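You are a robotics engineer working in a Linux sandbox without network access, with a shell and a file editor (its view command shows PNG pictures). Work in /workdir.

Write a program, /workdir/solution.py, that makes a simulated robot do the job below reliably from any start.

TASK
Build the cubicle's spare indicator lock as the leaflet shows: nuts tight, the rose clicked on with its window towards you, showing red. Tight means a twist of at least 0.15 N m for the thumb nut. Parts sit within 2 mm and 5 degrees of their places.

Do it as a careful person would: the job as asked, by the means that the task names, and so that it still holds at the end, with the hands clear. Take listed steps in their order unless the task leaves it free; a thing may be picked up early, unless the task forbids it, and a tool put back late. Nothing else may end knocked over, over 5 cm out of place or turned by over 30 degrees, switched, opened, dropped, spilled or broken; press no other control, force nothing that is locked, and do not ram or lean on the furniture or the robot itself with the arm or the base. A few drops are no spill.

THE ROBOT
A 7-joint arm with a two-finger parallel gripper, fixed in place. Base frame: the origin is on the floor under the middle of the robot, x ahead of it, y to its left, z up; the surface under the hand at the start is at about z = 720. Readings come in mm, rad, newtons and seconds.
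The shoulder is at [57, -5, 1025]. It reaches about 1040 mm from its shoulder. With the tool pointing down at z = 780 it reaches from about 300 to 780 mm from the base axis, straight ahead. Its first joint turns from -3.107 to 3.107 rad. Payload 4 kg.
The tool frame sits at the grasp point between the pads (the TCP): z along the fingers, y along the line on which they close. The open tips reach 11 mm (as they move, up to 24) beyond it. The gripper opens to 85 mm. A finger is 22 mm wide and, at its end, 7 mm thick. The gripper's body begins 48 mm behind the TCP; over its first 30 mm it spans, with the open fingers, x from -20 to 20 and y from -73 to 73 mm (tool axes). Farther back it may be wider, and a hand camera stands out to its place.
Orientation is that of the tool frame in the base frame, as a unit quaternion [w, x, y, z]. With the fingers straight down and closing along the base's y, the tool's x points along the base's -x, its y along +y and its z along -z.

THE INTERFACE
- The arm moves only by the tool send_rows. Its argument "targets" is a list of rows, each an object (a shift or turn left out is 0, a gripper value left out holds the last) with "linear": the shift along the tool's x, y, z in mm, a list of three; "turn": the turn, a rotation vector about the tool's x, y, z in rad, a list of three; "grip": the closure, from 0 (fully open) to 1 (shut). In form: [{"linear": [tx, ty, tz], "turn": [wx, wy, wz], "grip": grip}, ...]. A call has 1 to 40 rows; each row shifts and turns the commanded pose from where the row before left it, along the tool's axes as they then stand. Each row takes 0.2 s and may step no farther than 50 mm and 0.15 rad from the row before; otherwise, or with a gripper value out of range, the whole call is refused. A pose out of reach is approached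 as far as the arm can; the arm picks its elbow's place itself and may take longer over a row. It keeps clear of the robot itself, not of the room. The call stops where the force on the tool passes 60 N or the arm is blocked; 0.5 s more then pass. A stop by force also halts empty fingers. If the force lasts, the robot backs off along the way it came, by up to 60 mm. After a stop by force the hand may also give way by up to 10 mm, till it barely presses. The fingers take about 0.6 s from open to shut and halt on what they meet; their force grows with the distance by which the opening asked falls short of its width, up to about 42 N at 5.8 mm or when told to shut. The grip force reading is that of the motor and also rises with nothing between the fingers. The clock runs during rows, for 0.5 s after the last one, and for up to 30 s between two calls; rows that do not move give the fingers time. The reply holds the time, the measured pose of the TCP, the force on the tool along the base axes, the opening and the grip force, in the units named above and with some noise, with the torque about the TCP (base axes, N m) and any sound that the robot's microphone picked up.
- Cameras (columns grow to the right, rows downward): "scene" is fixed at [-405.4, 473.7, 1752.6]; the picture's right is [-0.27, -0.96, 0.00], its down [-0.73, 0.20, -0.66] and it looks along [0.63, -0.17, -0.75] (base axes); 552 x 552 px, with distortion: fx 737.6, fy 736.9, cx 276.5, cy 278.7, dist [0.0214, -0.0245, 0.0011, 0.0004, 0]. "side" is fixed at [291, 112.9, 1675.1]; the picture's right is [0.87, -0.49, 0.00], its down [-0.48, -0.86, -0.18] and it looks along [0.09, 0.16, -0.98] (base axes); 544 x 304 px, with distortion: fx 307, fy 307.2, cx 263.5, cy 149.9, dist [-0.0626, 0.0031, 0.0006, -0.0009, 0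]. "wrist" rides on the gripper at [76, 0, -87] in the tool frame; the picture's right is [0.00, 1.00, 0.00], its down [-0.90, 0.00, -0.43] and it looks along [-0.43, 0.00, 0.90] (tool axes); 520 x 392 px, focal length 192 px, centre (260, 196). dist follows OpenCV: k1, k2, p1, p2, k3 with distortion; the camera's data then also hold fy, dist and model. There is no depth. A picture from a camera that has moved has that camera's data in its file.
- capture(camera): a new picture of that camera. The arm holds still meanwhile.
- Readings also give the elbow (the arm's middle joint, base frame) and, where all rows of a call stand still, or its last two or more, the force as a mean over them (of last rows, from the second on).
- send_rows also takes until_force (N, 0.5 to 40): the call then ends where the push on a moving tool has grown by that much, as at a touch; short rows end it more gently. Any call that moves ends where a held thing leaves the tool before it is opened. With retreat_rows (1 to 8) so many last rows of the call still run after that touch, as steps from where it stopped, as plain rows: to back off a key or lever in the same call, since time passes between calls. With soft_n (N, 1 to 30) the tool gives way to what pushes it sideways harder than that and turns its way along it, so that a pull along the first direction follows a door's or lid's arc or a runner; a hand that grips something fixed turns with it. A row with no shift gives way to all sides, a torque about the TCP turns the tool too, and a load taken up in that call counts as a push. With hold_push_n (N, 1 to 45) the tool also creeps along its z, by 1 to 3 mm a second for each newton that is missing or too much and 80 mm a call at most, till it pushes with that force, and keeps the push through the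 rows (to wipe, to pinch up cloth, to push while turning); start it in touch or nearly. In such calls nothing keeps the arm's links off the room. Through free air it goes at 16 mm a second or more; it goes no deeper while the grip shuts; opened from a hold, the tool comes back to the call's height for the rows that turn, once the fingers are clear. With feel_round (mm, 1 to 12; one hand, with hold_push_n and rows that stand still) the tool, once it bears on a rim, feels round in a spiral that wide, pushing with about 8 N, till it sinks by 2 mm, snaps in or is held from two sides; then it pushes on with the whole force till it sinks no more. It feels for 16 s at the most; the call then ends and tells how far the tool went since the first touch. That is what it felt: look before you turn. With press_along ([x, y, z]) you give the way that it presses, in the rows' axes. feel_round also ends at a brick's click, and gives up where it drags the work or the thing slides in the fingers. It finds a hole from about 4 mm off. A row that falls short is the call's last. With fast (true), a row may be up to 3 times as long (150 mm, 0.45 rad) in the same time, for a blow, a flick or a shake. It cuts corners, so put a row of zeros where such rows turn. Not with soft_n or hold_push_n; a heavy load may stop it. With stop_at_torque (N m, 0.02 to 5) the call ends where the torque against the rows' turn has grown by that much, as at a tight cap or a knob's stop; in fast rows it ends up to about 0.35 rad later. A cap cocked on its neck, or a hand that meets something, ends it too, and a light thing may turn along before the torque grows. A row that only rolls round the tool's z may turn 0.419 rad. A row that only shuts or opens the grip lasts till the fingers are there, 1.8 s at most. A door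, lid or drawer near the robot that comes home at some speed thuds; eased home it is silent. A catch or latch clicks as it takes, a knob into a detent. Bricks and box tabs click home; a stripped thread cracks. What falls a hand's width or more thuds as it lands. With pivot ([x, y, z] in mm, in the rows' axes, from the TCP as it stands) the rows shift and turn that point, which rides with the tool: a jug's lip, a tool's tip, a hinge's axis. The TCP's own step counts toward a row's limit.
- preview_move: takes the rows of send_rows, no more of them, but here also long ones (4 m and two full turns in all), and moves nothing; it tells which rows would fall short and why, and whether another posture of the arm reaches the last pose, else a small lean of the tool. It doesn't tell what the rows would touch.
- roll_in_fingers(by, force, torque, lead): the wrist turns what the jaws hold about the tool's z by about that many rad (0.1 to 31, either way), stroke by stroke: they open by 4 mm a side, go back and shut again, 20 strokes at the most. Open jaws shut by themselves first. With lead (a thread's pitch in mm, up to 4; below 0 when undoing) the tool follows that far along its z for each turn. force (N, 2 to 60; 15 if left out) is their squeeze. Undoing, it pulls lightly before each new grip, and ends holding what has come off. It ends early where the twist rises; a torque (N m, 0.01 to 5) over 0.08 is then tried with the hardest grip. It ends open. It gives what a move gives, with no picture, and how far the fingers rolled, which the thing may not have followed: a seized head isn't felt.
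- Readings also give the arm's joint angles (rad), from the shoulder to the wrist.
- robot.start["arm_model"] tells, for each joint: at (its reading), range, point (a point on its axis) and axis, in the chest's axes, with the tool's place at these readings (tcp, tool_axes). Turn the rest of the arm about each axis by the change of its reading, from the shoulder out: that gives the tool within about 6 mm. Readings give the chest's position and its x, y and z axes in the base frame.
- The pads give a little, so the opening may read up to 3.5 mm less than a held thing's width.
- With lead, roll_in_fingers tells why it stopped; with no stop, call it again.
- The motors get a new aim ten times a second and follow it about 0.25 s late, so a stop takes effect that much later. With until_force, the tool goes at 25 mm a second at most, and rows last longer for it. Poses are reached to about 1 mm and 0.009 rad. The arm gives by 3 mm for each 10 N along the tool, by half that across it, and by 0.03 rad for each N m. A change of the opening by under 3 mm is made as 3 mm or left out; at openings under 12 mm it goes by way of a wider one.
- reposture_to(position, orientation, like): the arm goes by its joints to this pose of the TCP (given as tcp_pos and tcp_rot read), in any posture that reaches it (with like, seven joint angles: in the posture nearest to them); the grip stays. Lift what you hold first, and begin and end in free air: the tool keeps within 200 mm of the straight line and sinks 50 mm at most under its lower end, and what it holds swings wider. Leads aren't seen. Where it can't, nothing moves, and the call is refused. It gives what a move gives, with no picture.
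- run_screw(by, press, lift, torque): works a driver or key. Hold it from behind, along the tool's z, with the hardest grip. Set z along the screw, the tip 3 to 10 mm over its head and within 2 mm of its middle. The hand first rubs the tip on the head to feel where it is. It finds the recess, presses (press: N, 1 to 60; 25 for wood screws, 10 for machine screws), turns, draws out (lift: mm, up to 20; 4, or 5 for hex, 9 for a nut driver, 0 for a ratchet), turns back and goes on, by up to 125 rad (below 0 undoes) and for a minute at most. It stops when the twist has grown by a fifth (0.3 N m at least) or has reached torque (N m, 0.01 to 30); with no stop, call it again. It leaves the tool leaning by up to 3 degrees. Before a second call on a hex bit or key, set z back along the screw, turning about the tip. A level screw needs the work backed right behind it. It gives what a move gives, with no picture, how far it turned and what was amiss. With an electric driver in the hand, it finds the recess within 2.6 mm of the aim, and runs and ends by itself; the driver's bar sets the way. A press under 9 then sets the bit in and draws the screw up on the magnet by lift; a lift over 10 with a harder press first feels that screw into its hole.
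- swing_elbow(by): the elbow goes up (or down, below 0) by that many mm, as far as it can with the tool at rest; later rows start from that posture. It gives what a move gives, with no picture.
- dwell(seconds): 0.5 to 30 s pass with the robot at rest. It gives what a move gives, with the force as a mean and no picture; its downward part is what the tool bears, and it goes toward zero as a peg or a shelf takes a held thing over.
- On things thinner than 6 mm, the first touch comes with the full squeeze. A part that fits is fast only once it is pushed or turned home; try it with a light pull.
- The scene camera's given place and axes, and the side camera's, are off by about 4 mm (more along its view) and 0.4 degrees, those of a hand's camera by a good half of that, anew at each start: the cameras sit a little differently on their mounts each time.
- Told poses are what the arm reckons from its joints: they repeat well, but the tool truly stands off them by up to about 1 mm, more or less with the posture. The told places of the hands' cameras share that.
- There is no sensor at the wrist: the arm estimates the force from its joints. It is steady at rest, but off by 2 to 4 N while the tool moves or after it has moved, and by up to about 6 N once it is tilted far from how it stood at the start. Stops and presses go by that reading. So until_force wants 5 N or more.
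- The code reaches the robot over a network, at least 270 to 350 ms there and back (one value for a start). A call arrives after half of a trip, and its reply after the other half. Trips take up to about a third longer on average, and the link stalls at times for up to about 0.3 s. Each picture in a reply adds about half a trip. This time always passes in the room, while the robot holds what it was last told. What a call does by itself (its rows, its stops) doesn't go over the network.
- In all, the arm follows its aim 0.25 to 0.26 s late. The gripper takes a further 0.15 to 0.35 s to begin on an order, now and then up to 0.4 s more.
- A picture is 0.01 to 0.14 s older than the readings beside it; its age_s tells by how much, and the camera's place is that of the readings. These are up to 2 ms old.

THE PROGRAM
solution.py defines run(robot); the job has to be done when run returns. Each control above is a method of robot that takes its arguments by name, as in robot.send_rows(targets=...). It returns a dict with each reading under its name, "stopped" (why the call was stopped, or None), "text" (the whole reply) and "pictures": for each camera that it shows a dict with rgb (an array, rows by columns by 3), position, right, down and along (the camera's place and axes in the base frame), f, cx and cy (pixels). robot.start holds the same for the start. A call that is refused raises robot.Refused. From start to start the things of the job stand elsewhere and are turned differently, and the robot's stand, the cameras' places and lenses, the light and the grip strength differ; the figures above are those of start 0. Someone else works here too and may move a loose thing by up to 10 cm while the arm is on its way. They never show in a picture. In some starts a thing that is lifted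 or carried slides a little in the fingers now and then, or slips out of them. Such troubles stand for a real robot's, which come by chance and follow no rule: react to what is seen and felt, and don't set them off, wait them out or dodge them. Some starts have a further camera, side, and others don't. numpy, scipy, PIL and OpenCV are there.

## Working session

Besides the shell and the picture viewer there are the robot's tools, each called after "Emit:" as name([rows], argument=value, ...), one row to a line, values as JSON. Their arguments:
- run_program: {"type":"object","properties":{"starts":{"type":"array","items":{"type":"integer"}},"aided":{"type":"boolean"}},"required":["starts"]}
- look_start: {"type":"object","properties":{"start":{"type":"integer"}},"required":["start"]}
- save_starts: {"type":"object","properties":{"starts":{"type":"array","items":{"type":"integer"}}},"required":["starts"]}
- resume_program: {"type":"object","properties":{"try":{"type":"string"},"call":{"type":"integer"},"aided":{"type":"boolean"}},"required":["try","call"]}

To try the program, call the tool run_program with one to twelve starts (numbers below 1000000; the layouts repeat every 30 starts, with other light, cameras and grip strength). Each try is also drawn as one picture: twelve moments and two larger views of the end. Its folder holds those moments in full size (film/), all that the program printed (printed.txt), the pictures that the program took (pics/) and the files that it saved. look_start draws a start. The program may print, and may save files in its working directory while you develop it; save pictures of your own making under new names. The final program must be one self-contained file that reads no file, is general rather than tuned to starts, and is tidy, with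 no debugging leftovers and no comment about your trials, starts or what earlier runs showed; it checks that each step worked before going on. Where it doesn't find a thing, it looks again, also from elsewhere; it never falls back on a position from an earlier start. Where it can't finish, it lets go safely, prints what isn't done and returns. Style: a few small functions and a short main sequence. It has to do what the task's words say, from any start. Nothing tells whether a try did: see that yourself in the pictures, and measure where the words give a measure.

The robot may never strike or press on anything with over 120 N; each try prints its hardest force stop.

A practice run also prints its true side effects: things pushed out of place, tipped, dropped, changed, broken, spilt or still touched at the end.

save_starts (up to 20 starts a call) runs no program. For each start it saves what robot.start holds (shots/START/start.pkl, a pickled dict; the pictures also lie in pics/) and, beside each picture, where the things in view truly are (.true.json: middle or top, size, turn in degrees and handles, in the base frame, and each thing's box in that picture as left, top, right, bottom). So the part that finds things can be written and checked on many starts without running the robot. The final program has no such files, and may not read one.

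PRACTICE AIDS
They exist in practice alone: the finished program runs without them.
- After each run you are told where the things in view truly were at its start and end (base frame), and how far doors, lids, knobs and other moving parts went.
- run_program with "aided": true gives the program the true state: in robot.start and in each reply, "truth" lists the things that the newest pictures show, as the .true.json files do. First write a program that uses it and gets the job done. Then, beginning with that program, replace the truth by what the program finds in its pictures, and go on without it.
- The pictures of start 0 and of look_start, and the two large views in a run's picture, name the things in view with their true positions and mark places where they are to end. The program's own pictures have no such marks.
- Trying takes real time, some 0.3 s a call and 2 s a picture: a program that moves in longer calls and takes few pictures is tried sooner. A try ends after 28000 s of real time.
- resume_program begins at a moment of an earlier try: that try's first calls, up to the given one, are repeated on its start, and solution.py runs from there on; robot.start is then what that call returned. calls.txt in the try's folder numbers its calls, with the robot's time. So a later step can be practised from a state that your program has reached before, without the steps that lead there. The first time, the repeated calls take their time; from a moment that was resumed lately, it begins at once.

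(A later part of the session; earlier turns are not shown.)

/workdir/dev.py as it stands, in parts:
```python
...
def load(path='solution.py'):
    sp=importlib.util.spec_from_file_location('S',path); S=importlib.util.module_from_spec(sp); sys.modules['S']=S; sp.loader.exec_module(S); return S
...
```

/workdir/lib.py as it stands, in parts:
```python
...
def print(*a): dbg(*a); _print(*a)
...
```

```bash
cd /workdir; cat src/h_plan.py src/i_steps.py tail.py show.sh
```

```text
# ---------------------------------------------------------------- choosing how to grip and where to put

@dataclass
class Plan:
    grasp: np.ndarray  # the tool's pose in the part's frame
    width: float
    room: float  # between the fingers and the nearest thing
    goal: np.ndarray
    seats: bool  # whether the goal is the part's seat, or only a better place to take it from


def free_spots(bench, part, near):
    """A few empty places on the board, handy for the arm and near the given one."""
    spots = apply(bench.board, grid(np.arange(-240, 241, 20), np.arange(-95, 66, 20), [0]))
    cost = abs(norm((spots - bench.arm.shoulder)[:, :2], axis=1) - 540) + 0.3 * norm(spots - near, axis=1)
    patch, chosen = grid(*[np.linspace(-1, 1, 15) * (part.shape.radius + 22)] * 2, [3]), []
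    for spot in spots[np.argsort(cost)]:
        if all(norm(spot - other) > 70 for other in chosen) and clearance(spot + patch, bench.solids(part)).min() > 2.5:
            chosen.append(spot)
    return chosen[:3]


def laid_at(spot, shape, axes):
    """The pose, turned like axes, in which the shape's middle is over the spot and its lowest point on it."""
    return pose(spot - (*(axes @ shape.middle)[:2], (shape.points @ axes[2]).min()), axes)


def destinations(bench, part):
    """Sets of goals, each with a penalty: the seat, or a free spot with the part more or less righted."""
    spots, lean = free_spots(bench, part, part.at[:3, 3]), tilt(part.at)
    if lean < 0.12:
        yield [bench.seat(part) @ turn(z=yaw) for yaw in round_about(12 if part.shape is NUT else 1)], 0
    axis = np.cross(part.at[:3, 2], (0, 0, 1)) / (np.sin(lean) + 1e-9)
    for left, penalty in (0, 2.5), (0.5 * (part.shape is NUT), 3), (lean - 1.75, 5), (lean, 7):
        if spots and 0 <= left <= lean:
            turns = spin(np.outer(round_about(12), (0, 0, 1))) @ spin(axis * (lean - left)) @ part.at[:3, :3]
            goals = [laid_at(spot, part.shape, axes) for spot in spots for axes in turns]
            yield [goal for goal in goals if left < 0.9 or goal[:2, 2] @ goal[:2, 3] < 0], penalty


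def choose_plan(bench, part):
    """The handiest grip and goal with which the hand stays clear of everything."""
    grasps, widths, costs = part.grasps
    costs, solids, options = costs + bench.arm.strain(part.at @ grasps), bench.solids(part), []
    for goals, penalty in destinations(bench, part):
        strains = np.array([bench.arm.strain(goal @ grasps) for goal in goals])
        totals = costs + strains.min(0) + (penalty or np.where(tilt(grasps) > np.pi - 0.45, 0, np.inf))
        options += [(totals[i], i, goals[strains[:, i].argmin()], not penalty) for i in np.flatnonzero(np.isfinite(totals))]
    best, least = None, np.inf
    for cost, i, goal, seats in sorted(options, key=lambda option: option[0]):
        if cost >= least:
            break
        points = apply(grasps[i], hand_points(widths[i] + 0.8, widths[i] + 4.5))
        if part.shape.distance(points).min() > 0:
            ends = np.array([part.at, shift(z=seats * (part.slack - 0.5)) @ goal])
            room = clearance(apply(ends, points).reshape(-1, 3), solids).min()
            if room > 0.5 and cost + 0.25 * max(0, 3 - room) < least:
                best, least = Plan(grasps[i], widths[i], room, goal, seats), cost + 0.25 * max(0, 3 - room)
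    if best is None:
        raise Trouble(f"there is no way to grip the {part.name}")
    dbg(f"  plan {part.name} cost {least:.2f} seats {best.seats} room {best.room:.1f} w {best.width} grasp", best.grasp[:3, 3].round(1), f"lean {180 - np.degrees(tilt(best.grasp)):.0f}", "tool lean/roll", [np.degrees(np.r_[norm(l), r]).round().tolist() for l, r in (bench.arm.lean_and_roll(m @ best.grasp) for m in (part.at, best.goal))])  #DBG
    return best
# ---------------------------------------------------------------- the steps

def pick(bench, part, plan):
    arm, others = bench.arm, bench.things(part)
    arm.open_to(plan.width + min(10, 4.5 + plan.room))
    bench.travel(part.at @ plan.grasp @ shift(z=-30))
    views = [arm.look()]
    at = fit(views, part.shape, part.at, [3, 3, 0.05, 0.003, 0.003, 0.05], others=others)
    dbg("  pregrasp", f6(inv(part.at @ plan.grasp) @ at @ plan.grasp), round(likeness(views, part.shape, at, others), 2))  #DBG
    if likeness(views, part.shape, at, others) < 0.22 or apart(at, part.at)[0] > 2:
        raise Trouble(f"the {part.name} is no longer where it was")
    at = part.at
    target = at @ plan.grasp
    target = arm.reaching(target, apply(target, (0, 0, 18))) @ target
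    arm.settle(target @ shift(z=-16), 0.7)
    if arm.move(target, step=4, until_force=8):
        raise Trouble(f"the fingers met something beside the {part.name}")
    arm.open_to(0)
    dbg("  gripped", arm.gap, arm.reading["finger_force"], f6(inv(at @ plan.grasp) @ arm.tool))  #DBG
    if not -3.5 < arm.gap - plan.width < 2:
        raise Trouble(f"the fingers did not close on the {part.name} as planned")
    along_pads = twist_of(inv(at @ plan.grasp) @ arm.tool) * (1, 0, 1, 0, 1, 0)
    bench.load, bench.grasp, part.at = part, plan.grasp @ twist(along_pads), None
    bench.refuge = at if plan.seats else plan.goal
    arm.go(shift(z=20) @ arm.aim, step=8)


def measure_load(bench, view):
    """Measures how the part sits in the fingers. Returns whether it is still where it was gripped."""
    shape, guess = bench.load.shape, view.tool @ inv(bench.grasp)
    firm = fit([view], shape, guess, [1.5, 0.3, 0.05, 0.005, 0.005, 0.05], frame=bench.grasp)
    slid = fit([view], shape, guess, [4, 0.3, 4, 0.005, 0.15, 0.05], (6, 4, 3, 2, 1.5, 1, 1), frame=bench.grasp)
    scores = [agreement([view], shape, at) for at in (firm, slid)]
    dbg("  held", bench.arm.gap, *[f"{f6(inv(view.tool) @ at @ bench.grasp)} {s:.2f}" for at, s in zip((firm, slid), scores)], true_held(bench, view))  #DBG
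    held = apart(firm, guess)[0] < 1.3 and scores[0] > max(0.25, 0.72 * scores[1])
    bench.grasp = inv(firm if held else slid) @ view.tool
    return held


def lower(bench, goal, depth):
    """Takes the load straight down to the goal, or until it bears on something."""
    arm, target = bench.arm, goal @ bench.grasp
    target = arm.reaching(shift(z=depth) @ target, goal[:3, 3]) @ target
    arm.settle(shift(z=depth + 2) @ target)
    stopped = arm.move(shift(z=-3) @ target, step=1, until_force=7)
    dbg("  lowered", f6(inv(goal) @ arm.tool @ inv(bench.grasp)), arm.reading["force"], bool(stopped))  #DBG


def release(bench):
    arm, part = bench.arm, bench.load
    part.at, bench.load = arm.tool @ inv(bench.grasp), None
    arm.open_to(arm.gap + 4.5)
    arm.go(arm.aim @ shift(z=-25), step=8)


def set_down(bench, goal):
    bench.travel(shift(z=18) @ goal @ bench.grasp)
    lower(bench, shift(z=-4) @ goal, 12)
    release(bench)


def insert(bench, part, turned):
    """Takes the part into its seat, turned from it as given, and lets go of it there."""
    arm, snaps = bench.arm, bench.arm.snaps

    def height():
        dbg("    at", f6(inv(bench.seat(part) @ turned) @ arm.tool @ inv(bench.grasp)))  #DBG
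        return (inv(bench.seat(part)) @ arm.tool @ inv(bench.grasp))[2, 3]
    for reach in 1.5, 2, 3:
        hover = shift(z=part.depth + 12) @ bench.seat(part) @ turned @ bench.grasp
        arm.go(hover, step=8) if reach > 1.5 else bench.travel(hover)
        view = arm.look()
        if not measure_load(bench, view):
            raise Trouble(f"the {part.name} has slid in the fingers")
        if not bench.track_case([view], [(part.shape, view.tool @ inv(bench.grasp))]):
            raise Trouble("the case is not where it was")
        lower(bench, bench.seat(part) @ turned, part.depth)
        if height() > part.slack:
            arm.feel(reach, 8)
        if part.name == "rose" and height() < part.slack and arm.snaps == snaps:
            arm.feel(1, 25)
        if height() < part.slack:
            return release(bench)
    raise Trouble(f"the {part.name} does not go in")


def offset_seen(bench, part):
    """Looks at the part in the case. Returns how it lies from its seat, as a twist."""
    bench.arm.open_to(85)
    views = bench.views_round(apply(bench.seat(part), part.shape.middle), 2)
    bench.track_case(views)
    seat, others = bench.seat(part), bench.things(part)
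    guesses = [shift(z=z) @ seat for z in (-6, -3, 0, 3, 6)]
    part.at, score = best_fit(views, part.shape, guesses, [2, 2, 2, 0.05, 0.05, 0.1], others)
    dbg("  sits", part.name, f6(inv(seat) @ part.at), round(score, 2), round(likeness(views, part.shape, part.at, others), 2))  #DBG
    if score < 0.25:
        raise Trouble(f"the {part.name} is not to be seen in its seat")
    return twist_of(inv(seat) @ part.at)


def tighten(bench, part):
    arm, place = bench.arm, apply(bench.seat(part), (0, 0, tip_depth(20) - 1))

    def astride():
        target = pose(place) @ turn(z=heading(arm.tool)) @ DOWN
        return arm.reaching(target, place - (0, 0, 16)) @ target
    arm.open_to(31)
    bench.travel(shift(z=18) @ astride())
    for _ in range(6):
        arm.settle(astride(), 0.6)
        stopped = arm.call("roll_in_fingers", by=15, force=20, torque=0.3, lead=1)
        arm.aim = arm.tool
        dbg("  rolled", f6(inv(astride()) @ arm.tool), arm.reading.get("fingers rolled"), stopped, arm.reading["time"])  #DBG
        if stopped:
            break
    arm.go(shift(z=25) @ arm.aim, step=8)
    if offset_seen(bench, part)[2] > -4.5 or "twist" not in (stopped or ""):
        raise Trouble(f"the {part.name} is not tight")


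def let_go(bench):
    """Puts down what the hand still holds, and takes the hand clear."""
    arm = bench.arm
    if bench.load and arm.gap > 5:
        set_down(bench, bench.refuge)
    else:
        bench.load = None
        arm.open_to(arm.gap + 6)
        arm.move(arm.aim @ shift(z=-25), step=8)
    if arm.twisted():
        bench.travel(bench.home())
        arm.untwist(bench.home())


def on_stud(bench, part):
    return part.shape is NUT and norm(inv(bench.seat(part))[:2] @ part.at[:, 3]) < 2.5 and tilt(part.at) < 0.15


def fit_part(bench, part):
    """Brings the part a step nearer to being fitted."""
    if part.at is None:
        survey(bench)
        if part.at is None:
            raise Trouble(f"the {part.name} is not to be seen")
    if not on_stud(bench, part):
        bench.arm.open_to(85)
        examine(bench, part)
        plan = choose_plan(bench, part)
        pick(bench, part, plan)
        if not plan.seats:
            return set_down(bench, plan.goal)
        insert(bench, part, inv(bench.seat(part)) @ plan.goal)
        offset = offset_seen(bench, part)
        if not on_stud(bench, part) and (norm(offset[:3]) > 2 or norm(offset[3:]) > 0.085):
            raise Trouble(f"the {part.name} does not sit right")
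    if part.shape is NUT:
        tighten(bench, part)
    part.fitted = True


def run(robot):
    bench = Bench(Arm(robot))
    find_board(bench)
    calibrate(bench)
    for part in bench.parts:
        for _ in range(7):
            dbg("==", part.name, "t", bench.arm.reading["time"], "call", robot.n)  #DBG
            try:
                fit_part(bench, part)
            except Trouble as trouble:
                print(f"Trying again: {trouble}.")
                let_go(bench)
            if part.fitted:
                break
        else:
            print("Not done:", part.name)
            break
    bench.travel(bench.home())
import pickle, sys as _sys, time as _time
LOG=[]
def f6(m):
    t=twist_of(m); return np.r_[t[:3].round(1),np.degrees(t[3:]).round(1)].tolist()
_OUT=[]
def dbg(*a): _OUT.append(' '.join(map(str,a)))
_print=print
def print(*a): dbg(*a); _print(*a)
def true_held(b,v):
    tr=LOG[-1]['truth']
    if not tr: return ''
    w=b.load.name.split()[-1]; off={'block':(-3,0,-6.5),'hub':(-6,0,-9.5),'bar':(0,0,-7),'cover':(0,0,-2.5),'nut':(0,0,-6),'disc':(0,0,-9),'rose':(0,0,-7)}[w]
    ts=[t for t in tr if w in t['name']]
    if not ts: return 'unseen'
    at=v.tool@inv(b.grasp); c=apply(at,-np.array(off)); t=min(ts,key=lambda t:norm(c-t['centre']))
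    return f"true {((t['centre']-c-(b.bias if hasattr(b,'bias') else 0))@v.tool[:3,:3]).round(1).tolist()} T{t['tilt']}"
class Spy:
    def __init__(s,r): s.r=r; s.start=r.start; s.n=0; s.Refused=r.Refused; s.last=r.start
    def __getattr__(s,k):
        def f(**kw):
            r=getattr(s.r,k)(**kw); s.n+=1
            if k=='capture':
                fr=_sys._getframe(1); names=[]
                while fr and len(names)<5: names.append(fr.f_code.co_name); fr=fr.f_back
                b=BENCH[0]
                LOG.append(dict(n=s.n,tag=names,pic=r['pictures'][kw['camera']],reading={k:x for k,x in s.last.items() if k not in('pictures','truth')},truth=r.get('truth'),mount=b.arm.mount,board=b.board,case=b.case,load=b.load and b.load.name,grasp=b.grasp,parts={p.name:(p.at,p.fitted) for p in b.parts}))
            else:
                s.last=r
                odd=[l for l in r['text'].split('\n') if 'heard' in l or 'out of reach' in l]
                st=r.get('stopped')
                if odd or st and 'as much as was asked' not in st and 'twist at' not in st: dbg('   !call',s.n,k,r.get('time'),r.get('tcp_pos'),r.get('finger_gap'),(st or '').split('; the commanded')[0][:170],odd)
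            return r
        return f
BENCH=[None]
_init=Bench.__init__
def _i(self,arm): _init(self,arm); BENCH[0]=self
Bench.__init__=_i
_run=run
def run(robot):
    t=_time.time(); c=_time.process_time()
    try: _run(Spy(robot))
    finally:
        open('dbg.txt','w').write('\n'.join(_OUT)+'\n'); pickle.dump(LOG,open('log.pkl','wb')); print('real',round(_time.time()-t),'cpu',round(_time.process_time()-c),'pics',len(LOG))
_id=identify
def identify(b,views):
    tr=LOG[-1]['truth']
    if tr and not hasattr(b,'bias'):
        t=[t for t in tr if 'case' in t['name']]
        if t: b.bias=t[0]['centre']-apply(b.case,(0,0,21)); dbg('bias',b.bias.round(1))
    _id(b,views)
#!/bin/bash
grep -v "settle" runs/$1*/dbg.txt -h | sed -e 's/-0\.0\b/0/g; s/\b0\.0\b/0/g; s/\.0\b//g; s/, / /g; s/tool lean.roll//; s/the tool went since the first touch//; s/stopped in row [0-9]*: //; s/send_rows//; s/click block/block/; s/crank hub/hub/; s/latch bar/bar/; s/the twist at the wrist rose to the torque asked for/TWIST/; s/it sank and bears again or is held from two sides/SANK/'
```

```bash
cd /workdir; ./show.sh 013_start33; ls runs; cat dev.py
```

```text
rough case [-1.6 48.3 -2 -1.3 0 -0.1] 0.4
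mount [-1.1 0.1 0.9 0 0.1 -0.2] cover [473.7 283.4 735.6 -0.2 0.1 -44.9] 0.47 [0.64 0.71 0.74 0.71 0.6 ]
rough case [-1.4 48.4 -1.7 0.2 0.1 0.1] 0.55
  case 2 [0.2 0.2 0.3 0 -0.1 -0.1] 0.58
board [526.1 336.6 727.7 0 0 -45.1] [-1.8 -2 0 0 0 -0.1] 0.52 case [0.5 50.6 0 0 0 0.1]
bias [-0.3 -0.9  1.3]
  find disc True 0.73 [235.3 -12.7 0.3 0.1 -0.1 -9.5]
  find left nut True 0.57 [78.7 -136 -6.1 0 0.1 -98.9]
  find right nut True 0.39 [-134.8 -147.2 -4.6 -0.1 0 -122.9]
  find hub True 0.32 [-258.9 -150.6 -4.2 -0.1 0 144.6]
  find rose True 0.59 [127.2 94.5 0.2 0.6 0.2 -88.4]
  find bar True 0.51 [-148.7 37.7 0 -0.3 -1.9 162.7]
  find block True 0.28 [-234.2 -154.5 -8.7 0.5 0.3 -89.5]
  find block False 0.61 [-207.4 -142.6 -3 20.5 4.1 -24.7]
== block t 76.1 call 32
  examine block 0.23 [-208.5 -145.6 -3.8 0.2 0.2 -27.8] 0.66 [-207.4 -142.3 -3.2 21.5 4.7 -24.4]
  plan block cost 2.79 seats False room 4.3 w 30 grasp [ 0.   0.  31.9] lean 0  [[22 -130] [0 -122]]
  pregrasp [-0.3 -0.9 0 0 0 0.1] 0.6
  gripped 29.9 42.6 [0.2 0.9 0 -0.3 -0.2 0.2]
  lowered [-0.1 -0.4 3.7 0.1 0.2 0.1] [1.1 0.1 1.4] True
== block t 143.4 call 52
  examine block 0.71 [-163 -34.4 0 -0.1 0.3 -24.9]
  plan block cost 0.46 seats True room 1.5 w 30 grasp [ 0.   0.  31.9] lean 0  [[0 -123] [0 -85]]
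  pregrasp [-0.3 0.1 0 0 0 -0.2] 0.69
  gripped 29.9 42.6 [0.2 0.5 -1 -0.2 0.3 0.1]
  held 29.9 [-0.6 0.1 0 0 0 -0.5] 0.54 [-1.3 0.1 0 0 1.5 -0.4] 0.55 true [-0.2 -0.2 -1] T1
  case 1 [-0.2 -0.2 0 0 0 0] 0.58
  lowered [-0.4 0.1 0.2 0 0 -0.2] [-1 -1.5 4.6] False
    at [-0.4 0.1 0.2 0 0 -0.2]
    at [-0.4 0.1 0.2 0 0 -0.2]
  case 2 [0.1 0.1 -0.1 0 0 0] 0.56
  sits block [0.4 0.2 0.1 -0.1 -1.1 -0.8] 0.64 0.64
== hub t 195.5 call 79
  examine hub 0.23 [-263.6 -158.1 -7.9 -0.1 0.1 118.4] 0.47 [-256.4 -148.2 1.2 -50.3 -117 108.7]
  plan hub cost 5.17 seats False room 1.5 w 15.6 grasp [ -5.1 -19.2  26.4] lean 50  [[48 -58] [50 76]]
  pregrasp [0.7 -0.4 -0.8 0.6 0 0.5] 0.42
  gripped 15.6 42.9 [1 -0.7 -0.8 -0.2 -0.2 0.1]
  lowered [0.2 0.2 5.6 0.5 0 -0.6] [0.1 -0.2 -0.1] True
== hub t 248.8 call 100
  examine hub 0.50 [-162 -29.2 0.5 0.1 0.1 -82.2] 0.51 [-161.7 -28.9 0.6 1.7 0.2 -83]
  plan hub cost 0.00 seats True room 4.7 w 15.6 grasp [ 0.   0.  34.1] lean 0  [[0 0] [0 97]]
  pregrasp [0 0.2 0 0 0 -0.3] 0.49
  gripped 16 42.9 [0 -0.3 1.1 0.6 -0.1 -0.2]
  held 16 [0 0 0 0 0 0] 0.41 [-0.8 0 0 0 2.4 0] 0.42 true [0.3 0.3 0.6] T0
  case 1 [0 0.2 0 0 -0.1 0] 0.61
  lowered [-0.2 -0.1 0.4 -0.3 0.5 0.3] [0.7 -0.3 2.6] True
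    at [-0.2 -0.1 0.4 -0.3 0.5 0.3]
    at [-0.2 -0.1 0.4 -0.3 0.5 0.3]
  case 2 [0 -0.1 0.3 0 0 -0.1] 0.57
  sits hub [-0.1 0.1 0.1 -0.5 -0.3 -0.8] 0.35 0.43
== bar t 315.4 call 131
  examine bar 0.48 [-148.7 37.4 -0.3 -0.6 1.1 162.9] 0.48 [-148.4 38.9 0.7 -1.1 -9.1 162.5]
  plan bar cost 0.15 seats True room 2.8 w 15.8 grasp [-3.   0.  32.1] lean 0  [[0 -112] [0 102]]
  pregrasp [-0.3 0 0 0 0 0.3] 0.55
  gripped 16 42.9 [-0.1 0.1 1.5 0.2 0 0.1]
  held 16 [-0.3 -0.2 0 0.1 0 1.1] 0.44 [0.3 -0.2 0.8 0.1 -6.1 0.7] 0.43 true [0.4 0.5 -0.3] T0
  case 1 [0.3 0 0 0 -0.2 0.1] 0.64
  lowered [0.2 1.5 13.5 0.2 -0.2 0] [0 -0.6 1.4] True
    at [0.2 1.5 13.5 0.2 -0.2 0]
   !call 156  410 [586.7 346.2 774.9] 16 SANK []
    felt [': [-1.4 -1.1 -11]']
    at [-1.1 -1 2.3 0.1 1.3 -0.2]
  case 2 [0 0 -0.4 0.1 -0.2 -0.1] 0.59
  sits bar [-0.8 0.3 0.7 1.8 -0.1 0.8] 0.49 0.49
== cover t 422.4 call 163
  examine cover 0.66 [0.8 -74.6 7.9 -0.6 -0.1 0.1]
  plan cover cost 0.04 seats True room 3.5 w 56 grasp [ 0.   0.  16.1] lean 0  [[0 -79] [0 -81]]
  pregrasp [-0.1 0 0 0 0 0] 0.67
  gripped 56.1 42.9 [-0.5 -0.3 -0.1 0 -0.3 0.2]
  held 56.1 [-0.2 0 0 -0.1 0.2 0.1] 0.51 [-0.1 0.1 -0.3 -0.1 0.3 0.1] 0.53 true [-0.3 -1 -0.2] T0
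  case 1 [-0.2 -0.1 0 0 -0.1 -0.1] 0.42
  lowered [0 0 4.6 0 -0.2 -0.2] [0.3 0.6 3.8] True
    at [0 0 4.6 0 -0.2 -0.2]
    at [0 0 4.6 0 -0.2 -0.2]
  case 2 [0 0.3 -0.3 0 0 0.1] 0.62
  sits cover [0.1 -0.1 0.5 0.7 -0.1 -0.1] 0.63 0.63
== left nut t 484 call 191
  examine left nut 0.55 [78.7 -132.5 -0.3 -0.3 0.4 73.1] 0.56 [78.7 -132.8 -0.3 -1.7 -4 -129.1]
  plan left nut cost 0.04 seats True room 3.3 w 20 grasp [ 0.   0.  27.5] lean 0  [[0 -71] [0 -131]]
  pregrasp [0.3 -0.1 0 0 0 0] 0.53
  gripped 21.1 42.4 [0.2 -0.4 1.5 0.1 -0.3 -0.2]
  held 21.1 [0.1 0.1 0 0 0 0] 0.48 [-0.9 0.1 -0.4 0 3.7 0] 0.57 true [0.4 -0.4 -0.2] T2
  case 1 [-0.2 1 0 0 0 0.1] 0.54
  lowered [-0.5 -0.6 -0.7 0.2 0.4 0.3] [0 -0.7 3.2] True
    at [-0.5 -0.6 -0.7 0.2 0.4 0.3]
    at [-0.5 -0.6 -0.7 0.2 0.4 0.3]
  case 2 [-0.2 -0.7 0 0 0 -0.1] 0.52
  sits left nut [0.4 -0.3 -0.6 -1.9 -1.8 0] 0.52 0.66
  rolled [0 0.3 0.3 -0.7 0.4 0] 14.992 None 605.6
  rolled [0.4 -1 -0.1 -0.7 -0.2 0] 14.312 None 666.9
  rolled [1.3 0.4 0.6 -0.7 -0.8 0] 8.57 TWIST 721.8
  case 2 [0.2 -0.9 -0.2 0 0 0.2] 0.51
  sits left nut [-0.1 -0.2 -6.3 -3.4 -0.3 0] 0.53 0.59
== right nut t 732.9 call 233
  examine right nut 0.31 [-134.4 -147 -4.9 0 -0.1 -18.9] 0.59 [-135 -142.5 1.3 33.8 108.2 -110.4]
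  plan right nut cost 5.11 seats False room 2.9 w 20 grasp [ -9.8 -16.9  17.8] lean 65  [[25 -8] [36 20]]
  pregrasp [-0.9 0.4 2.1 0 0 0] 0.61
Trying again: the right nut is no longer where it was.
== right nut t 767.9 call 247
  examine right nut 0.35 [-134.8 -147.8 -5.1 0 0 5.1] 0.63 [-134.9 -142.4 1.3 12.2 -118.6 119.7]
  plan right nut cost 5.09 seats False room 3.3 w 20 grasp [  5.  -18.8  17.8] lean 65  [[24 -8] [36 19]]
  pregrasp [-0.1 0.6 0.2 0 0 0] 0.66
  gripped 20.7 42.8 [-0.3 -0.4 0.3 0 0.3 0.2]
  lowered [0.6 -1.6 3.4 0 -0.3 -0.2] [-0.8 -0.1 1.3] True
   !call 267  815.2 [380.4 458.5 772.4] 24.8  ['out of reach approached as far as the arm can: row 4 (row 4: joint 6 at its end (1 is at the shoulder); short by 7 mm and 0 rad)']
Trying again: the move ended early: out of reach.
   !call 269  817.7 [380.4 460.2 776.4] 30.9  ['out of reach approached as far as the arm can: row 2 (row 2: joint 6 at its end (1 is at the shoulder); short by 8 mm and 0 rad)']
== right nut t 817.7 call 269
  examine right nut 0.62 [-182 -30.8 -0.2 0 0.3 -58.9]
  plan right nut cost 0.04 seats True room 3.4 w 20 grasp [ 0.   0.  27.5] lean 0  [[0 126] [0 -122]]
  pregrasp [0.5 0.3 0 0 0 0] 0.59
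  gripped 20.7 42.3 [-0.2 -0.3 -1.9 -0.1 -0.1 0.2]
  held 20.7 [0.3 0 0 0 0 0] 0.47 [-1.4 0 0.4 0 3.5 0] 0.53 true [-0.6 0.1 0.1] T0
  case 1 [-0.8 0.1 0 0 0 0.1] 0.44
  lowered [1 -0.7 -0.5 -0.3 -0.1 0.1] [1.7 -2.2 1.3] False
    at [1 -0.7 -0.5 -0.3 -0.1 0.1]
    at [1 -0.7 -0.5 -0.3 -0.1 0.1]
  case 2 [1.1 0.2 0.3 0.1 -0.1 -0.1] 0.45
  sits right nut [-0.1 0.1 -0.8 -1.3 -0.7 0] 0.55 0.62
  rolled [-0.4 -0.3 -1.7 -0.7 -0.1 0] 14.992 None 947.3
  rolled [0.1 -0.3 1.2 -0.8 0.1 0] 14.312 None 1010.4
  rolled [0.4 0 0.7 -0.2 0 0] 8.744 TWIST 1063.6
  case 2 [0.1 -0.1 -0.2 0 0 -0.1] 0.48
  sits right nut [-0.1 0 -6 -0.8 0.5 0] 0.53 0.57
== disc t 1074.8 call 312
  examine disc 0.66 [235.5 -12.7 -0.1 0 0.3 -9.7]
  plan disc cost 0.00 seats True room 5.3 w 34 grasp [ 0.  0. 33.] lean 0  [[0 -69] [0 -83]]
  pregrasp [0 0.2 0 0 0 -0.1] 0.62
  gripped 34 43.1 [0 0.2 0.5 -0.1 -0.1 -0.1]
  held 34 [0 0 0 0 0 -0.5] 0.48 [-0.4 0 0.4 -0.1 0.4 -0.5] 0.49 true [0.7 -0.2 -0.1] T2
  case 1 [-0.1 -0.3 0 0 0 0] 0.58
  lowered [0 0.4 2.8 -0.2 -0.1 0] [0.2 0.2 1.8] True
    at [0 0.4 2.8 -0.2 -0.1 0]
    at [0 0.4 2.8 -0.2 -0.1 0]
  case 2 [0.1 0.2 -0.3 0 0 0] 0.58
  sits disc [-0.2 0.4 0.6 0.5 -0.1 0.2] 0.66 0.66
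== rose t 1132.6 call 343
  examine rose 0.63 [127.3 94.6 0.2 0 0 -88.5]
  plan rose cost 0.04 seats True room 4.3 w 48 grasp [ 0.   0.  25.1] lean 0  [[0 -130] [0 -53]]
  pregrasp [0.4 -0.1 0 0 0 0.3] 0.64
  gripped 47.3 42.4 [0.2 0 0.9 0 -0.2 -0.1]
  held 47.3 [0.5 0 0 0 0.1 -0.4] 0.63 [0.3 0 0.5 0 -0.2 -0.2] 0.64 true [0.4 -0.9 0.2] T0
  case 1 [0 0.1 0 -0.1 0 0.1] 0.58
  lowered [0.2 0.5 2.5 -0.2 0 0.3] [2.6 0.1 2.7] True
    at [0.2 0.5 2.5 -0.2 0 0.3]
    felt [': [-0.1 0.2 0]']
    at [0.1 1 2.4 0.3 -0.1 0.6]
    at [0.1 1 2.4 0.3 -0.1 0.6]
  held 47.3 [0 0 0 0 0 -0.3] 0.62 [-0.2 0 0.5 0 -0.3 -0.1] 0.62 true [-0.2 -0.5 0.5] T0
  case 1 [-0.1 0.2 0 -0.1 0 -0.1] 0.55
  lowered [0.1 0.4 2.3 0 0 -0.2] [0.2 -0.6 2.6] True
    at [0.1 0.4 2.3 0 0 -0.2]
    felt [': [0.4 0.3 0]']
    at [0.2 1 2.2 0 -0.1 -1.6]
    at [0.2 1 2.2 0 -0.1 -1.6]
  held 47.3 [-0.1 0 0 0 0 0] 0.60 [-0.4 0 0.6 0 -0.5 0.3] 0.61 true [0.5 0.1 0] T1
  case 1 [-0.1 0.1 0 -0.1 0 0.1] 0.54
  lowered [-0.1 0.4 2.2 -0.1 0.2 1] [1.2 0.6 2.1] True
    at [-0.1 0.4 2.2 -0.1 0.2 1]
    at [-0.1 0.4 2.2 -0.1 0.2 1]
    felt [': [0.2 0 0]']
    at [0 0.9 2.1 -0.1 0.2 1.2]
  case 2 [0.1 -0.2 0.7 -0.2 -0.1 0.1] 0.63
  sits rose [0.3 0.9 1.4 -0.1 0.1 -0.2] 0.67 0.67
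003_start3
004_start10
005_start10
006_start6
007_start23
008_start23
009_start23
010_start20
010_start3
011_start0
011_start1
011_start11
011_start12
011_start17
011_start19
011_start2
011_start24
011_start26
011_start4
011_start6
011_start8
012_start35
013_start33
013_start52
import pickle, sys, importlib.util
import numpy as np, cv2
from crops import grid
def load(path='solution.py'):
    sp=importlib.util.spec_from_file_location('S',path); S=importlib.util.module_from_spec(sp); sys.modules['S']=S; sp.loader.exec_module(S); return S
def f6(m):
    from scipy.spatial.transform import Rotation
    return np.r_[m[:3,3].round(2),np.degrees(Rotation.from_matrix(m[:3,:3]).as_rotvec()).round(2)].tolist()
def bright(im): return (255*(im/max(50,np.percentile(im,99.5))).clip(0,1)**.65).astype(np.uint8)
def overlay(v,shape,M,size=380,pad=8,others=(),label=''):
    near,uv,n,seen=(a[0] for a in v.outline(shape,M[None],others))
    if not seen.any(): return np.zeros((10,10,3),np.uint8)
    uv,n=uv[seen],n[seen]; d,w=v.nearest_edges(uv,n,1)
    lo=(uv.min(0)-pad).astype(int).clip(0); hi=(uv.max(0)+pad).astype(int)
    im=bright(v.rgb[lo[1]:hi[1],lo[0]:hi[0],::-1]); s=size/max(im.shape[:2])
    im=cv2.resize(im,None,fx=s,fy=s,interpolation=cv2.INTER_CUBIC)
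    for q,dd,ww in zip(uv,d,w): cv2.circle(im,tuple((((q-lo+.5)*s-.5)*16).astype(int)),16,(0,255,0) if abs(dd)<.7 and ww>.3 else (0,0,255),-1,cv2.LINE_AA,4)
    cv2.putText(im,label,(3,14),0,.45,(0,255,255),1)
    return im
import glob
def logs(pat='runs/01[01]_start*/log.pkl'):
    for f in sorted(glob.glob(pat),key=lambda f:int(f.split('start')[1].split('/')[0])):
        yield int(f.split('start')[1].split('/')[0]),pickle.load(open(f,'rb'))
OFF={'click block':(-3,0,-6.5),'crank hub':(-6,0,-9.5),'sliding latch bar':(0,0,-7),'cover plate':(0,0,-2.5),'thumb nut':(0,0,-6),'red and blue indicator disc':(0,0,-9),'window rose':(0,0,-7)}
def board_of(S,log):
    cp=[t for t in log[0]['truth'] if t['name']=='cover plate'][0]
    return S.pose([*cp['centre'][:2],729])@S.turn(z=np.radians(cp['yaw']))@S.shift(y=75)
def rlog(run): return pickle.load(open(glob.glob(f'runs/{run}*/log.pkl')[0],'rb'))
def view_of(S,r): return S.View(r['pic'],r['mount'],r['reading']['finger_gap'])
def true_of(r,word): return [(t['centre'],t['yaw'],t['tilt']) for t in r['truth'] or [] if word in t['name']]
```

View /workdir/start0/pics/000_scene.png

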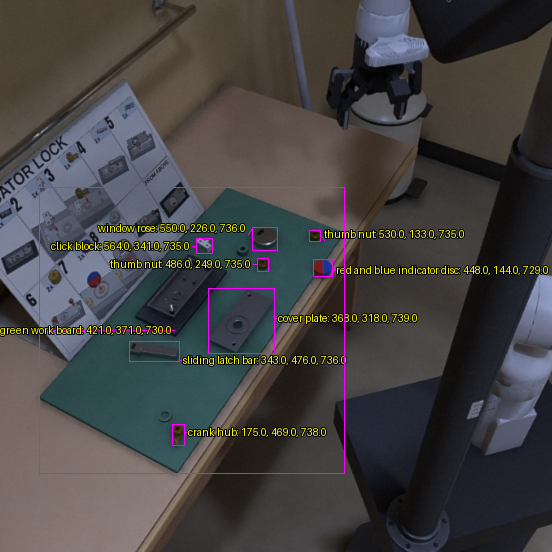

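```bash
cd /workdir; grep -h -E "settle|gripped|lowered|rolled" runs/013_start33/dbg.txt runs/013_start52/dbg.txt | sed -e 's/  */ /g' | awk '/settle/{printf "%s ", $0; next}{print substr($0,1,70)}' | sed -e 's/settle//g; s/ -\?0\. *\]/]/g' | head -70; ls runs/013_start33; sed -n 1,6p runs/013_start33/calls.txt | cut -c1-300
```

```text
  [0.26 0.12]  gripped 29.9 42.6 [0.2, 0.9, -0.0, -0.3, -0.2, 0.2]
  [ 0.16 0.53]   [0.06 0.13]  lowered [-0.1, -0.4, 3.7, 0.1, 0.2, 0.1] [1.1, 0.1, 1.4] True
  [-0.8 0.34]   [ 0. 0.54]  gripped 29.9 42.6 [0.2, 0.5, -1.0, -0.2, 0.3, 0.1]
  [ 0.31 1.34]   [ 0.11 0.14]  lowered [-0.4, 0.1, 0.2, -0.0, 0.0, -0.2] [-1.0, -1.5, 4.6] False
  [-0.33 -1.49]   [ 0.07 0.01]  gripped 15.6 42.9 [1.0, -0.7, -0.8, -0.2, -0.2, 0.1]
  [-0.25 -0.25]   [-0.25 0.15]  lowered [0.2, 0.2, 5.6, 0.5, -0.0, -0.6] [0.1, -0.2, -0.1] True
  [-0.54 1.06]   [ 0.46 -0.34]  gripped 16.0 42.9 [-0.0, -0.3, 1.1, 0.6, -0.1, -0.2]
  [-0.18 -0.87]   [-0.28 -0.57]   [0.42 0.13]   [-0.38 0.13]   [ 0.42 -0.37]  lowered [-0.2, -0.1, 0.4, -0.3, 0.5, 0.3] [0.7, -0.3, 2.6] True
  [-0.43 0.84]   [-0.33 0.24]  gripped 16.0 42.9 [-0.1, 0.1, 1.5, 0.2, 0.0, 0.1]
  [ 0.47 -0.53]   [-0.53 0.97]   [-0.03 -0.73]   [ 0.07 -0.43]   [0.07 1.07]  lowered [0.2, 1.5, 13.5, 0.2, -0.2, 0.0] [0.0, -0.6, 1.4] True
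  [-1. -0.15]   [0.3 0.85]   [-0.1 -0.25]  gripped 56.1 42.9 [-0.5, -0.3, -0.1, 0.0, -0.3, 0.2]
  [ 0.12 -0.64]   [-0.18 -0.24]  lowered [0.0, -0.0, 4.6, -0.0, -0.2, -0.2] [0.3, 0.6, 3.8] True
  [-0.38 0.16]  gripped 21.1 42.4 [0.2, -0.4, 1.5, 0.1, -0.3, -0.2]
  [-0.12 0.41]   [ 0.38 -0.09]   [-0.12 0.31]  lowered [-0.5, -0.6, -0.7, 0.2, 0.4, 0.3] [0.0, -0.7, 3.2] True
  [ 0.04 -0.29]  rolled [0.0, 0.3, 0.3, -0.7, 0.4, 0.0] 14.992 None 605.6
  [-0.16 -0.29]  rolled [0.4, -1.0, -0.1, -0.7, -0.2, -0.0] 14.312 None 666.9
  [ 0.84 -0.09]   [-0.16 0.01]  rolled [1.3, 0.4, 0.6, -0.7, -0.8, -0.0] 8.57 the twist at the wrist 
  [ 0.32 -1.46]   [ 0.22 -0.26]  gripped 20.7 42.8 [-0.3, -0.4, 0.3, -0.0, 0.3, 0.2]
  [-0. -0.23]  lowered [0.6, -1.6, 3.4, 0.0, -0.3, -0.2] [-0.8, -0.1, 1.3] True
  [ 0.59 0.4]   [-0.51 0.3]  gripped 20.7 42.3 [-0.2, -0.3, -1.9, -0.1, -0.1, 0.2]
  [-0.33 -0.14]   [-0.13 0.36]   [ 0.17 0.06]  lowered [1.0, -0.7, -0.5, -0.3, -0.1, 0.1] [1.7, -2.2, 1.3] False
  [-0.42 0.01]  rolled [-0.4, -0.3, -1.7, -0.7, -0.1, -0.0] 14.992 None 947.3
  [-0.12 -0.59]   [-0.02 0.11]  rolled [0.1, -0.3, 1.2, -0.8, 0.1, 0.0] 14.312 None 1010.4
  [ 0.08 -0.09]  rolled [0.4, -0.0, 0.7, -0.2, -0.0, -0.0] 8.744 the twist at the wris
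  [-0.59 -0.7]   [0.11 0.5]  gripped 34.0 43.1 [-0.0, 0.2, 0.5, -0.1, -0.1, -0.1]
  [0.75 0.83]   [ 0.15 -0.47]   [ 0.55 -0.07]   [-0.95 -0.17]   [0.55 0.33]  lowered [0.0, 0.4, 2.8, -0.2, -0.1, 0.0] [0.2, 0.2, 1.8] True
  [ 0.29 -0.05]  gripped 47.3 42.4 [0.2, 0.0, 0.9, -0.0, -0.2, -0.1]
  [ 0.05 0.38]   [0.45 0.58]   [-0.25 0.08]  lowered [0.2, 0.5, 2.5, -0.2, -0.0, 0.3] [2.6, 0.1, 2.7] True
  [ 0.44 -0.8]   [0.44 0.4]   [-0.26 0.2]  lowered [0.1, 0.4, 2.3, -0.0, 0.0, -0.2] [0.2, -0.6, 2.6] True
  [-0.81 0.61]   [0.59 0.61]   [-0.01 0.21]  lowered [-0.1, 0.4, 2.2, -0.1, 0.2, 1.0] [1.2, 0.6, 2.1] True
  [ 0.38 0.85]   [0.08 0.05]  gripped 30.0 38.7 [0.3, 0.7, 0.2, -0.1, 0.1, 0.0]
  [ 0.78 0.18]   [-0.02 -0.52]   [-0.12 0.58]   [-0.02 -0.12]  lowered [0.0, -0.1, 8.3, -0.1, -0.2, -0.0] [-0.9, -0.1, 1.9] True
  [1.32 1.04]   [-0.38 0.04]  gripped 18.1 38.9 [-0.6, 0.3, 5.4, -0.1, -0.4, -0.4]
  [-0.22 -0.11]  gripped 18.1 38.0 [-0.3, 0.2, 5.1, -0.0, -0.6, -0.5]
  [-0.65 -0.37]   [-0.35 0.53]  gripped 18.1 39.2 [-0.7, 0.3, 5.8, 0.1, -0.3, -0.4]
  [-0.12 0.48]  gripped 18.1 39.1 [-0.4, -0.3, 6.1, 0.1, -0.3, -0.5]
  [-0.29 0.06]  gripped 18.1 39.3 [0.0, -0.1, 6.8, 0.2, -0.3, -0.6]
  [ 0.35 -0.74]   [0.05 0.46]  gripped 18.1 38.5 [-0.6, 0.1, 7.3, -0.1, -0.2, -0.3]
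  [-0.34 0.57]  gripped 18.1 38.6 [0.0, 0.3, 7.6, 0.1, -0.1, -0.4]
calls.txt
dbg.txt
film
film.png
log.pkl
pics
printed.txt
solution.py
1 7.9 s send_rows
2 8.2 s capture
3 12.1 s send_rows
4 12.3 s capture
5 14.5 s send_rows
6 14.9 s capture
```

```bash
cd /workdir; python3 - <<'E'
import pickle
L=pickle.load(open('runs/013_start33/log.pkl','rb'))
seen=set()
for r in L:
    t=r['reading']['text']
    k=(r['reading'].get('stopped') or '')[:30]
    if k not in seen:
        seen.add(k); print(r['n'],repr(t)[:1500]); print(r['reading'].keys())
E
./show.sh 013_start52 | head -80
```

```text
2 "time: 7.9\ntcp_pos: [482.6, 315.9, 1002.9]\ntcp_rot: [0.002, 0.922, 0.388, 0.0]\nforce: [0.4, 0.0, 0.4]\nmean force: [0.44, 0.11, 1.09]\nmoment: [-0.44, 0.03, -0.06]\nfinger_gap: 85.3\nfinger_force: 0.0\njoint angles: [0.506, 0.571, -0.244, 1.236, 0.136, 1.353, 0.054]\nelbow: [259.9, 105.2, 1379.9]\njoints allow a turn about the tool's z of: [3.84, -3.491]\nchest position: [0.0, 0.1, 1025.0]\nchest axes: [[1.0, 0.0, 0.0], [0.0, 1.0, 0.0], [0.0, 0.0, 1.0]]"
dict_keys(['stopped', 'text', 'time', 'tcp_pos', 'tcp_rot', 'force', 'mean force', 'moment', 'finger_gap', 'finger_force', 'joint angles', 'elbow', "joints allow a turn about the tool's z of", 'chest position', 'chest axes'])
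rough case [-2.2 47.6 -7.2 -1.6 -1 -0.2] 0.33
mount [-1.2 1.9 1.7 0 -0.1 0.1] cover [545.2 353.2 736.5 -0.1 0.1 -45.1] 0.37 [0.66 0.69 0.71 0.74 0.65]
rough case [-1 45.3 -0.4 -0.2 0 0.1] 0.48
  case 2 [0 0.3 0.3 0 0 -0.1] 0.57
board [597.5 406.8 728.9 0 0 -45] [-1.9 -4.7 0 0 0 0] 0.47 case [0.9 50.3 0 0 0 -0.1]
bias [-0.7  0.3  0.1]
  find disc True 0.72 [236.6 -95.5 0 -0.3 -0.3 -135.6]
  find left nut True 0.62 [98.6 -50.8 -0.8 -0.1 0 -59]
  find right nut True 0.67 [145 -30.7 -0.4 -0.1 -0.2 -175]
  find hub True 0.59 [-219.4 -115.8 -3.6 0.2 0.1 -62.2]
  find rose True 0.46 [141.1 79.6 0.8 -0.5 0.6 -147.1]
  find bar True 0.6 [-172.8 -26 -0.2 -0.8 -0.7 10.7]
  find block True 0.5 [-264.5 -65.8 -0.5 0 -0.1 9]
== block t 74.9 call 32
  examine block 0.63 [-264.3 -66 -0.2 0 -0.2 8.8]
  plan block cost 0.46 seats True room 1.5 w 30 grasp [ 0.   0.  31.9] lean 0  [[0 -97] [0 -85]]
  pregrasp [0.1 0 0 0 0 -0.3] 0.63
  gripped 30 38.7 [0.3 0.7 0.2 -0.1 0.1 0]
  held 30 [0 0.1 0 0 0 -0.4] 0.50 [-0.4 0.1 0.3 0 0.4 -0.4] 0.50 true [-0.2 -0.3 -0.3] T0
  case 1 [-0.6 -0.1 0 0.1 0.1 -0.1] 0.51
  lowered [0 -0.1 8.3 -0.1 -0.2 0] [-0.9 -0.1 1.9] True
    at [0 -0.1 8.3 -0.1 -0.2 0]
    felt [': [0.2 -0.2 0.1]']
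    at [0.4 0 0.2 0.3 0 -0.4]
  case 2 [0.3 -0.1 -0.5 0 0.1 0.1] 0.52
  sits block [0.8 0.2 0.2 -0.1 -1.3 -0.8] 0.64 0.64
== hub t 157.6 call 62
  examine hub 0.55 [-219.1 -113.8 0 0.5 0.1 -61.5] 0.55 [-218.9 -113.6 0 1.6 -0.2 -62.1]
  plan hub cost 0.00 seats True room 4.3 w 15.6 grasp [ 0.   0.  34.1] lean 0  [[0 16] [0 96]]
  pregrasp [0.1 -0.1 0 0 0 1.1] 0.51
  gripped 18.1 38.9 [-0.6 0.3 5.4 -0.1 -0.4 -0.4]
Trying again: the fingers did not close on the hub as planned.
== hub t 196.5 call 78
  examine hub 0.52 [-218.9 -113.5 0 0.1 0 -61.7] 0.53 [-218.9 -113.5 -0.1 -0.1 0.2 -61.3]
  plan hub cost 0.00 seats True room 4.3 w 15.6 grasp [ 0.   0.  34.1] lean 0  [[0 15] [0 96]]
  pregrasp [0.1 -0.3 0 0 0 -0.2] 0.5
  gripped 18.1 38 [-0.3 0.2 5.1 0 -0.6 -0.5]
Trying again: the fingers did not close on the hub as planned.
== hub t 233.5 call 93
  examine hub 0.53 [-218.1 -112.8 0.3 0.1 0.1 -61.4] 0.52 [-218.1 -112.7 0.3 0.3 0 -61.7]
  plan hub cost 0.00 seats True room 4.3 w 15.6 grasp [ 0.   0.  34.1] lean 0  [[0 16] [0 96]]
  pregrasp [0 -0.2 0 0 0 0.5] 0.5
  gripped 18.1 39.2 [-0.7 0.3 5.8 0.1 -0.3 -0.4]
Trying again: the fingers did not close on the hub as planned.
== hub t 273.3 call 109
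  examine hub 0.51 [-217.7 -112.4 -0.1 -0.3 0.2 -61.6] 0.52 [-218 -112.6 -0.1 -1.6 1.2 -60.7]
  plan hub cost 0.00 seats True room 4.3 w 15.6 grasp [ 0.   0.  34.1] lean 0  [[0 16] [0 96]]
  pregrasp [-0.4 -0.2 0 0 0 -0.3] 0.48
  gripped 18.1 39.1 [-0.4 -0.3 6.1 0.1 -0.3 -0.5]
Trying again: the fingers did not close on the hub as planned.
== hub t 311.5 call 124
  examine hub 0.54 [-217.6 -112.5 0.1 -0.1 0.1 -60.6] 0.54 [-217.9 -112.7 0.1 -1 0.7 -59.7]
  plan hub cost 0.00 seats True room 4.3 w 15.6 grasp [ 0.   0.  34.1] lean 0  [[0 17] [0 96]]
  pregrasp [-0.1 -0.3 0 0 0 0.5] 0.52
  gripped 18.1 39.3 [0 -0.1 6.8 0.2 -0.3 -0.6]
Trying again: the fingers did not close on the hub as planned.
== hub t 351.7 call 139
  examine hub 0.53 [-217.6 -112.4 0.1 -0.1 0.1 -61.4] 0.53 [-217.7 -112.5 0.1 -0.6 0.5 -61.3]
  plan hub cost 0.00 seats True room 4.3 w 15.6 grasp [ 0.   0.  34.1] lean 0  [[0 16] [0 96]]
  pregrasp [-0.2 -0.3 0 0 0 -0.5] 0.5
  gripped 18.1 38.5 [-0.6 0.1 7.3 -0.1 -0.2 -0.3]
Trying again: the fingers did not close on the hub as planned.
== hub t 389.6 call 155
  examine hub 0.53 [-216.9 -112.2 -0.1 0 0.1 -60.3] 0.53 [-217 -112.2 0 -0.4 0.4 -59.7]
  plan hub cost 0.00 seats True room 4.3 w 15.6 grasp [ 0.   0.  34.1] lean 0  [[0 17] [0 96]]
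  pregrasp [0 0 0 0 0 1.1] 0.49
  gripped 18.1 38.6 [0 0.3 7.6 0.1 -0.1 -0.4]
Trying again: the fingers did not close on the hub as planned.
Not done: hub
```

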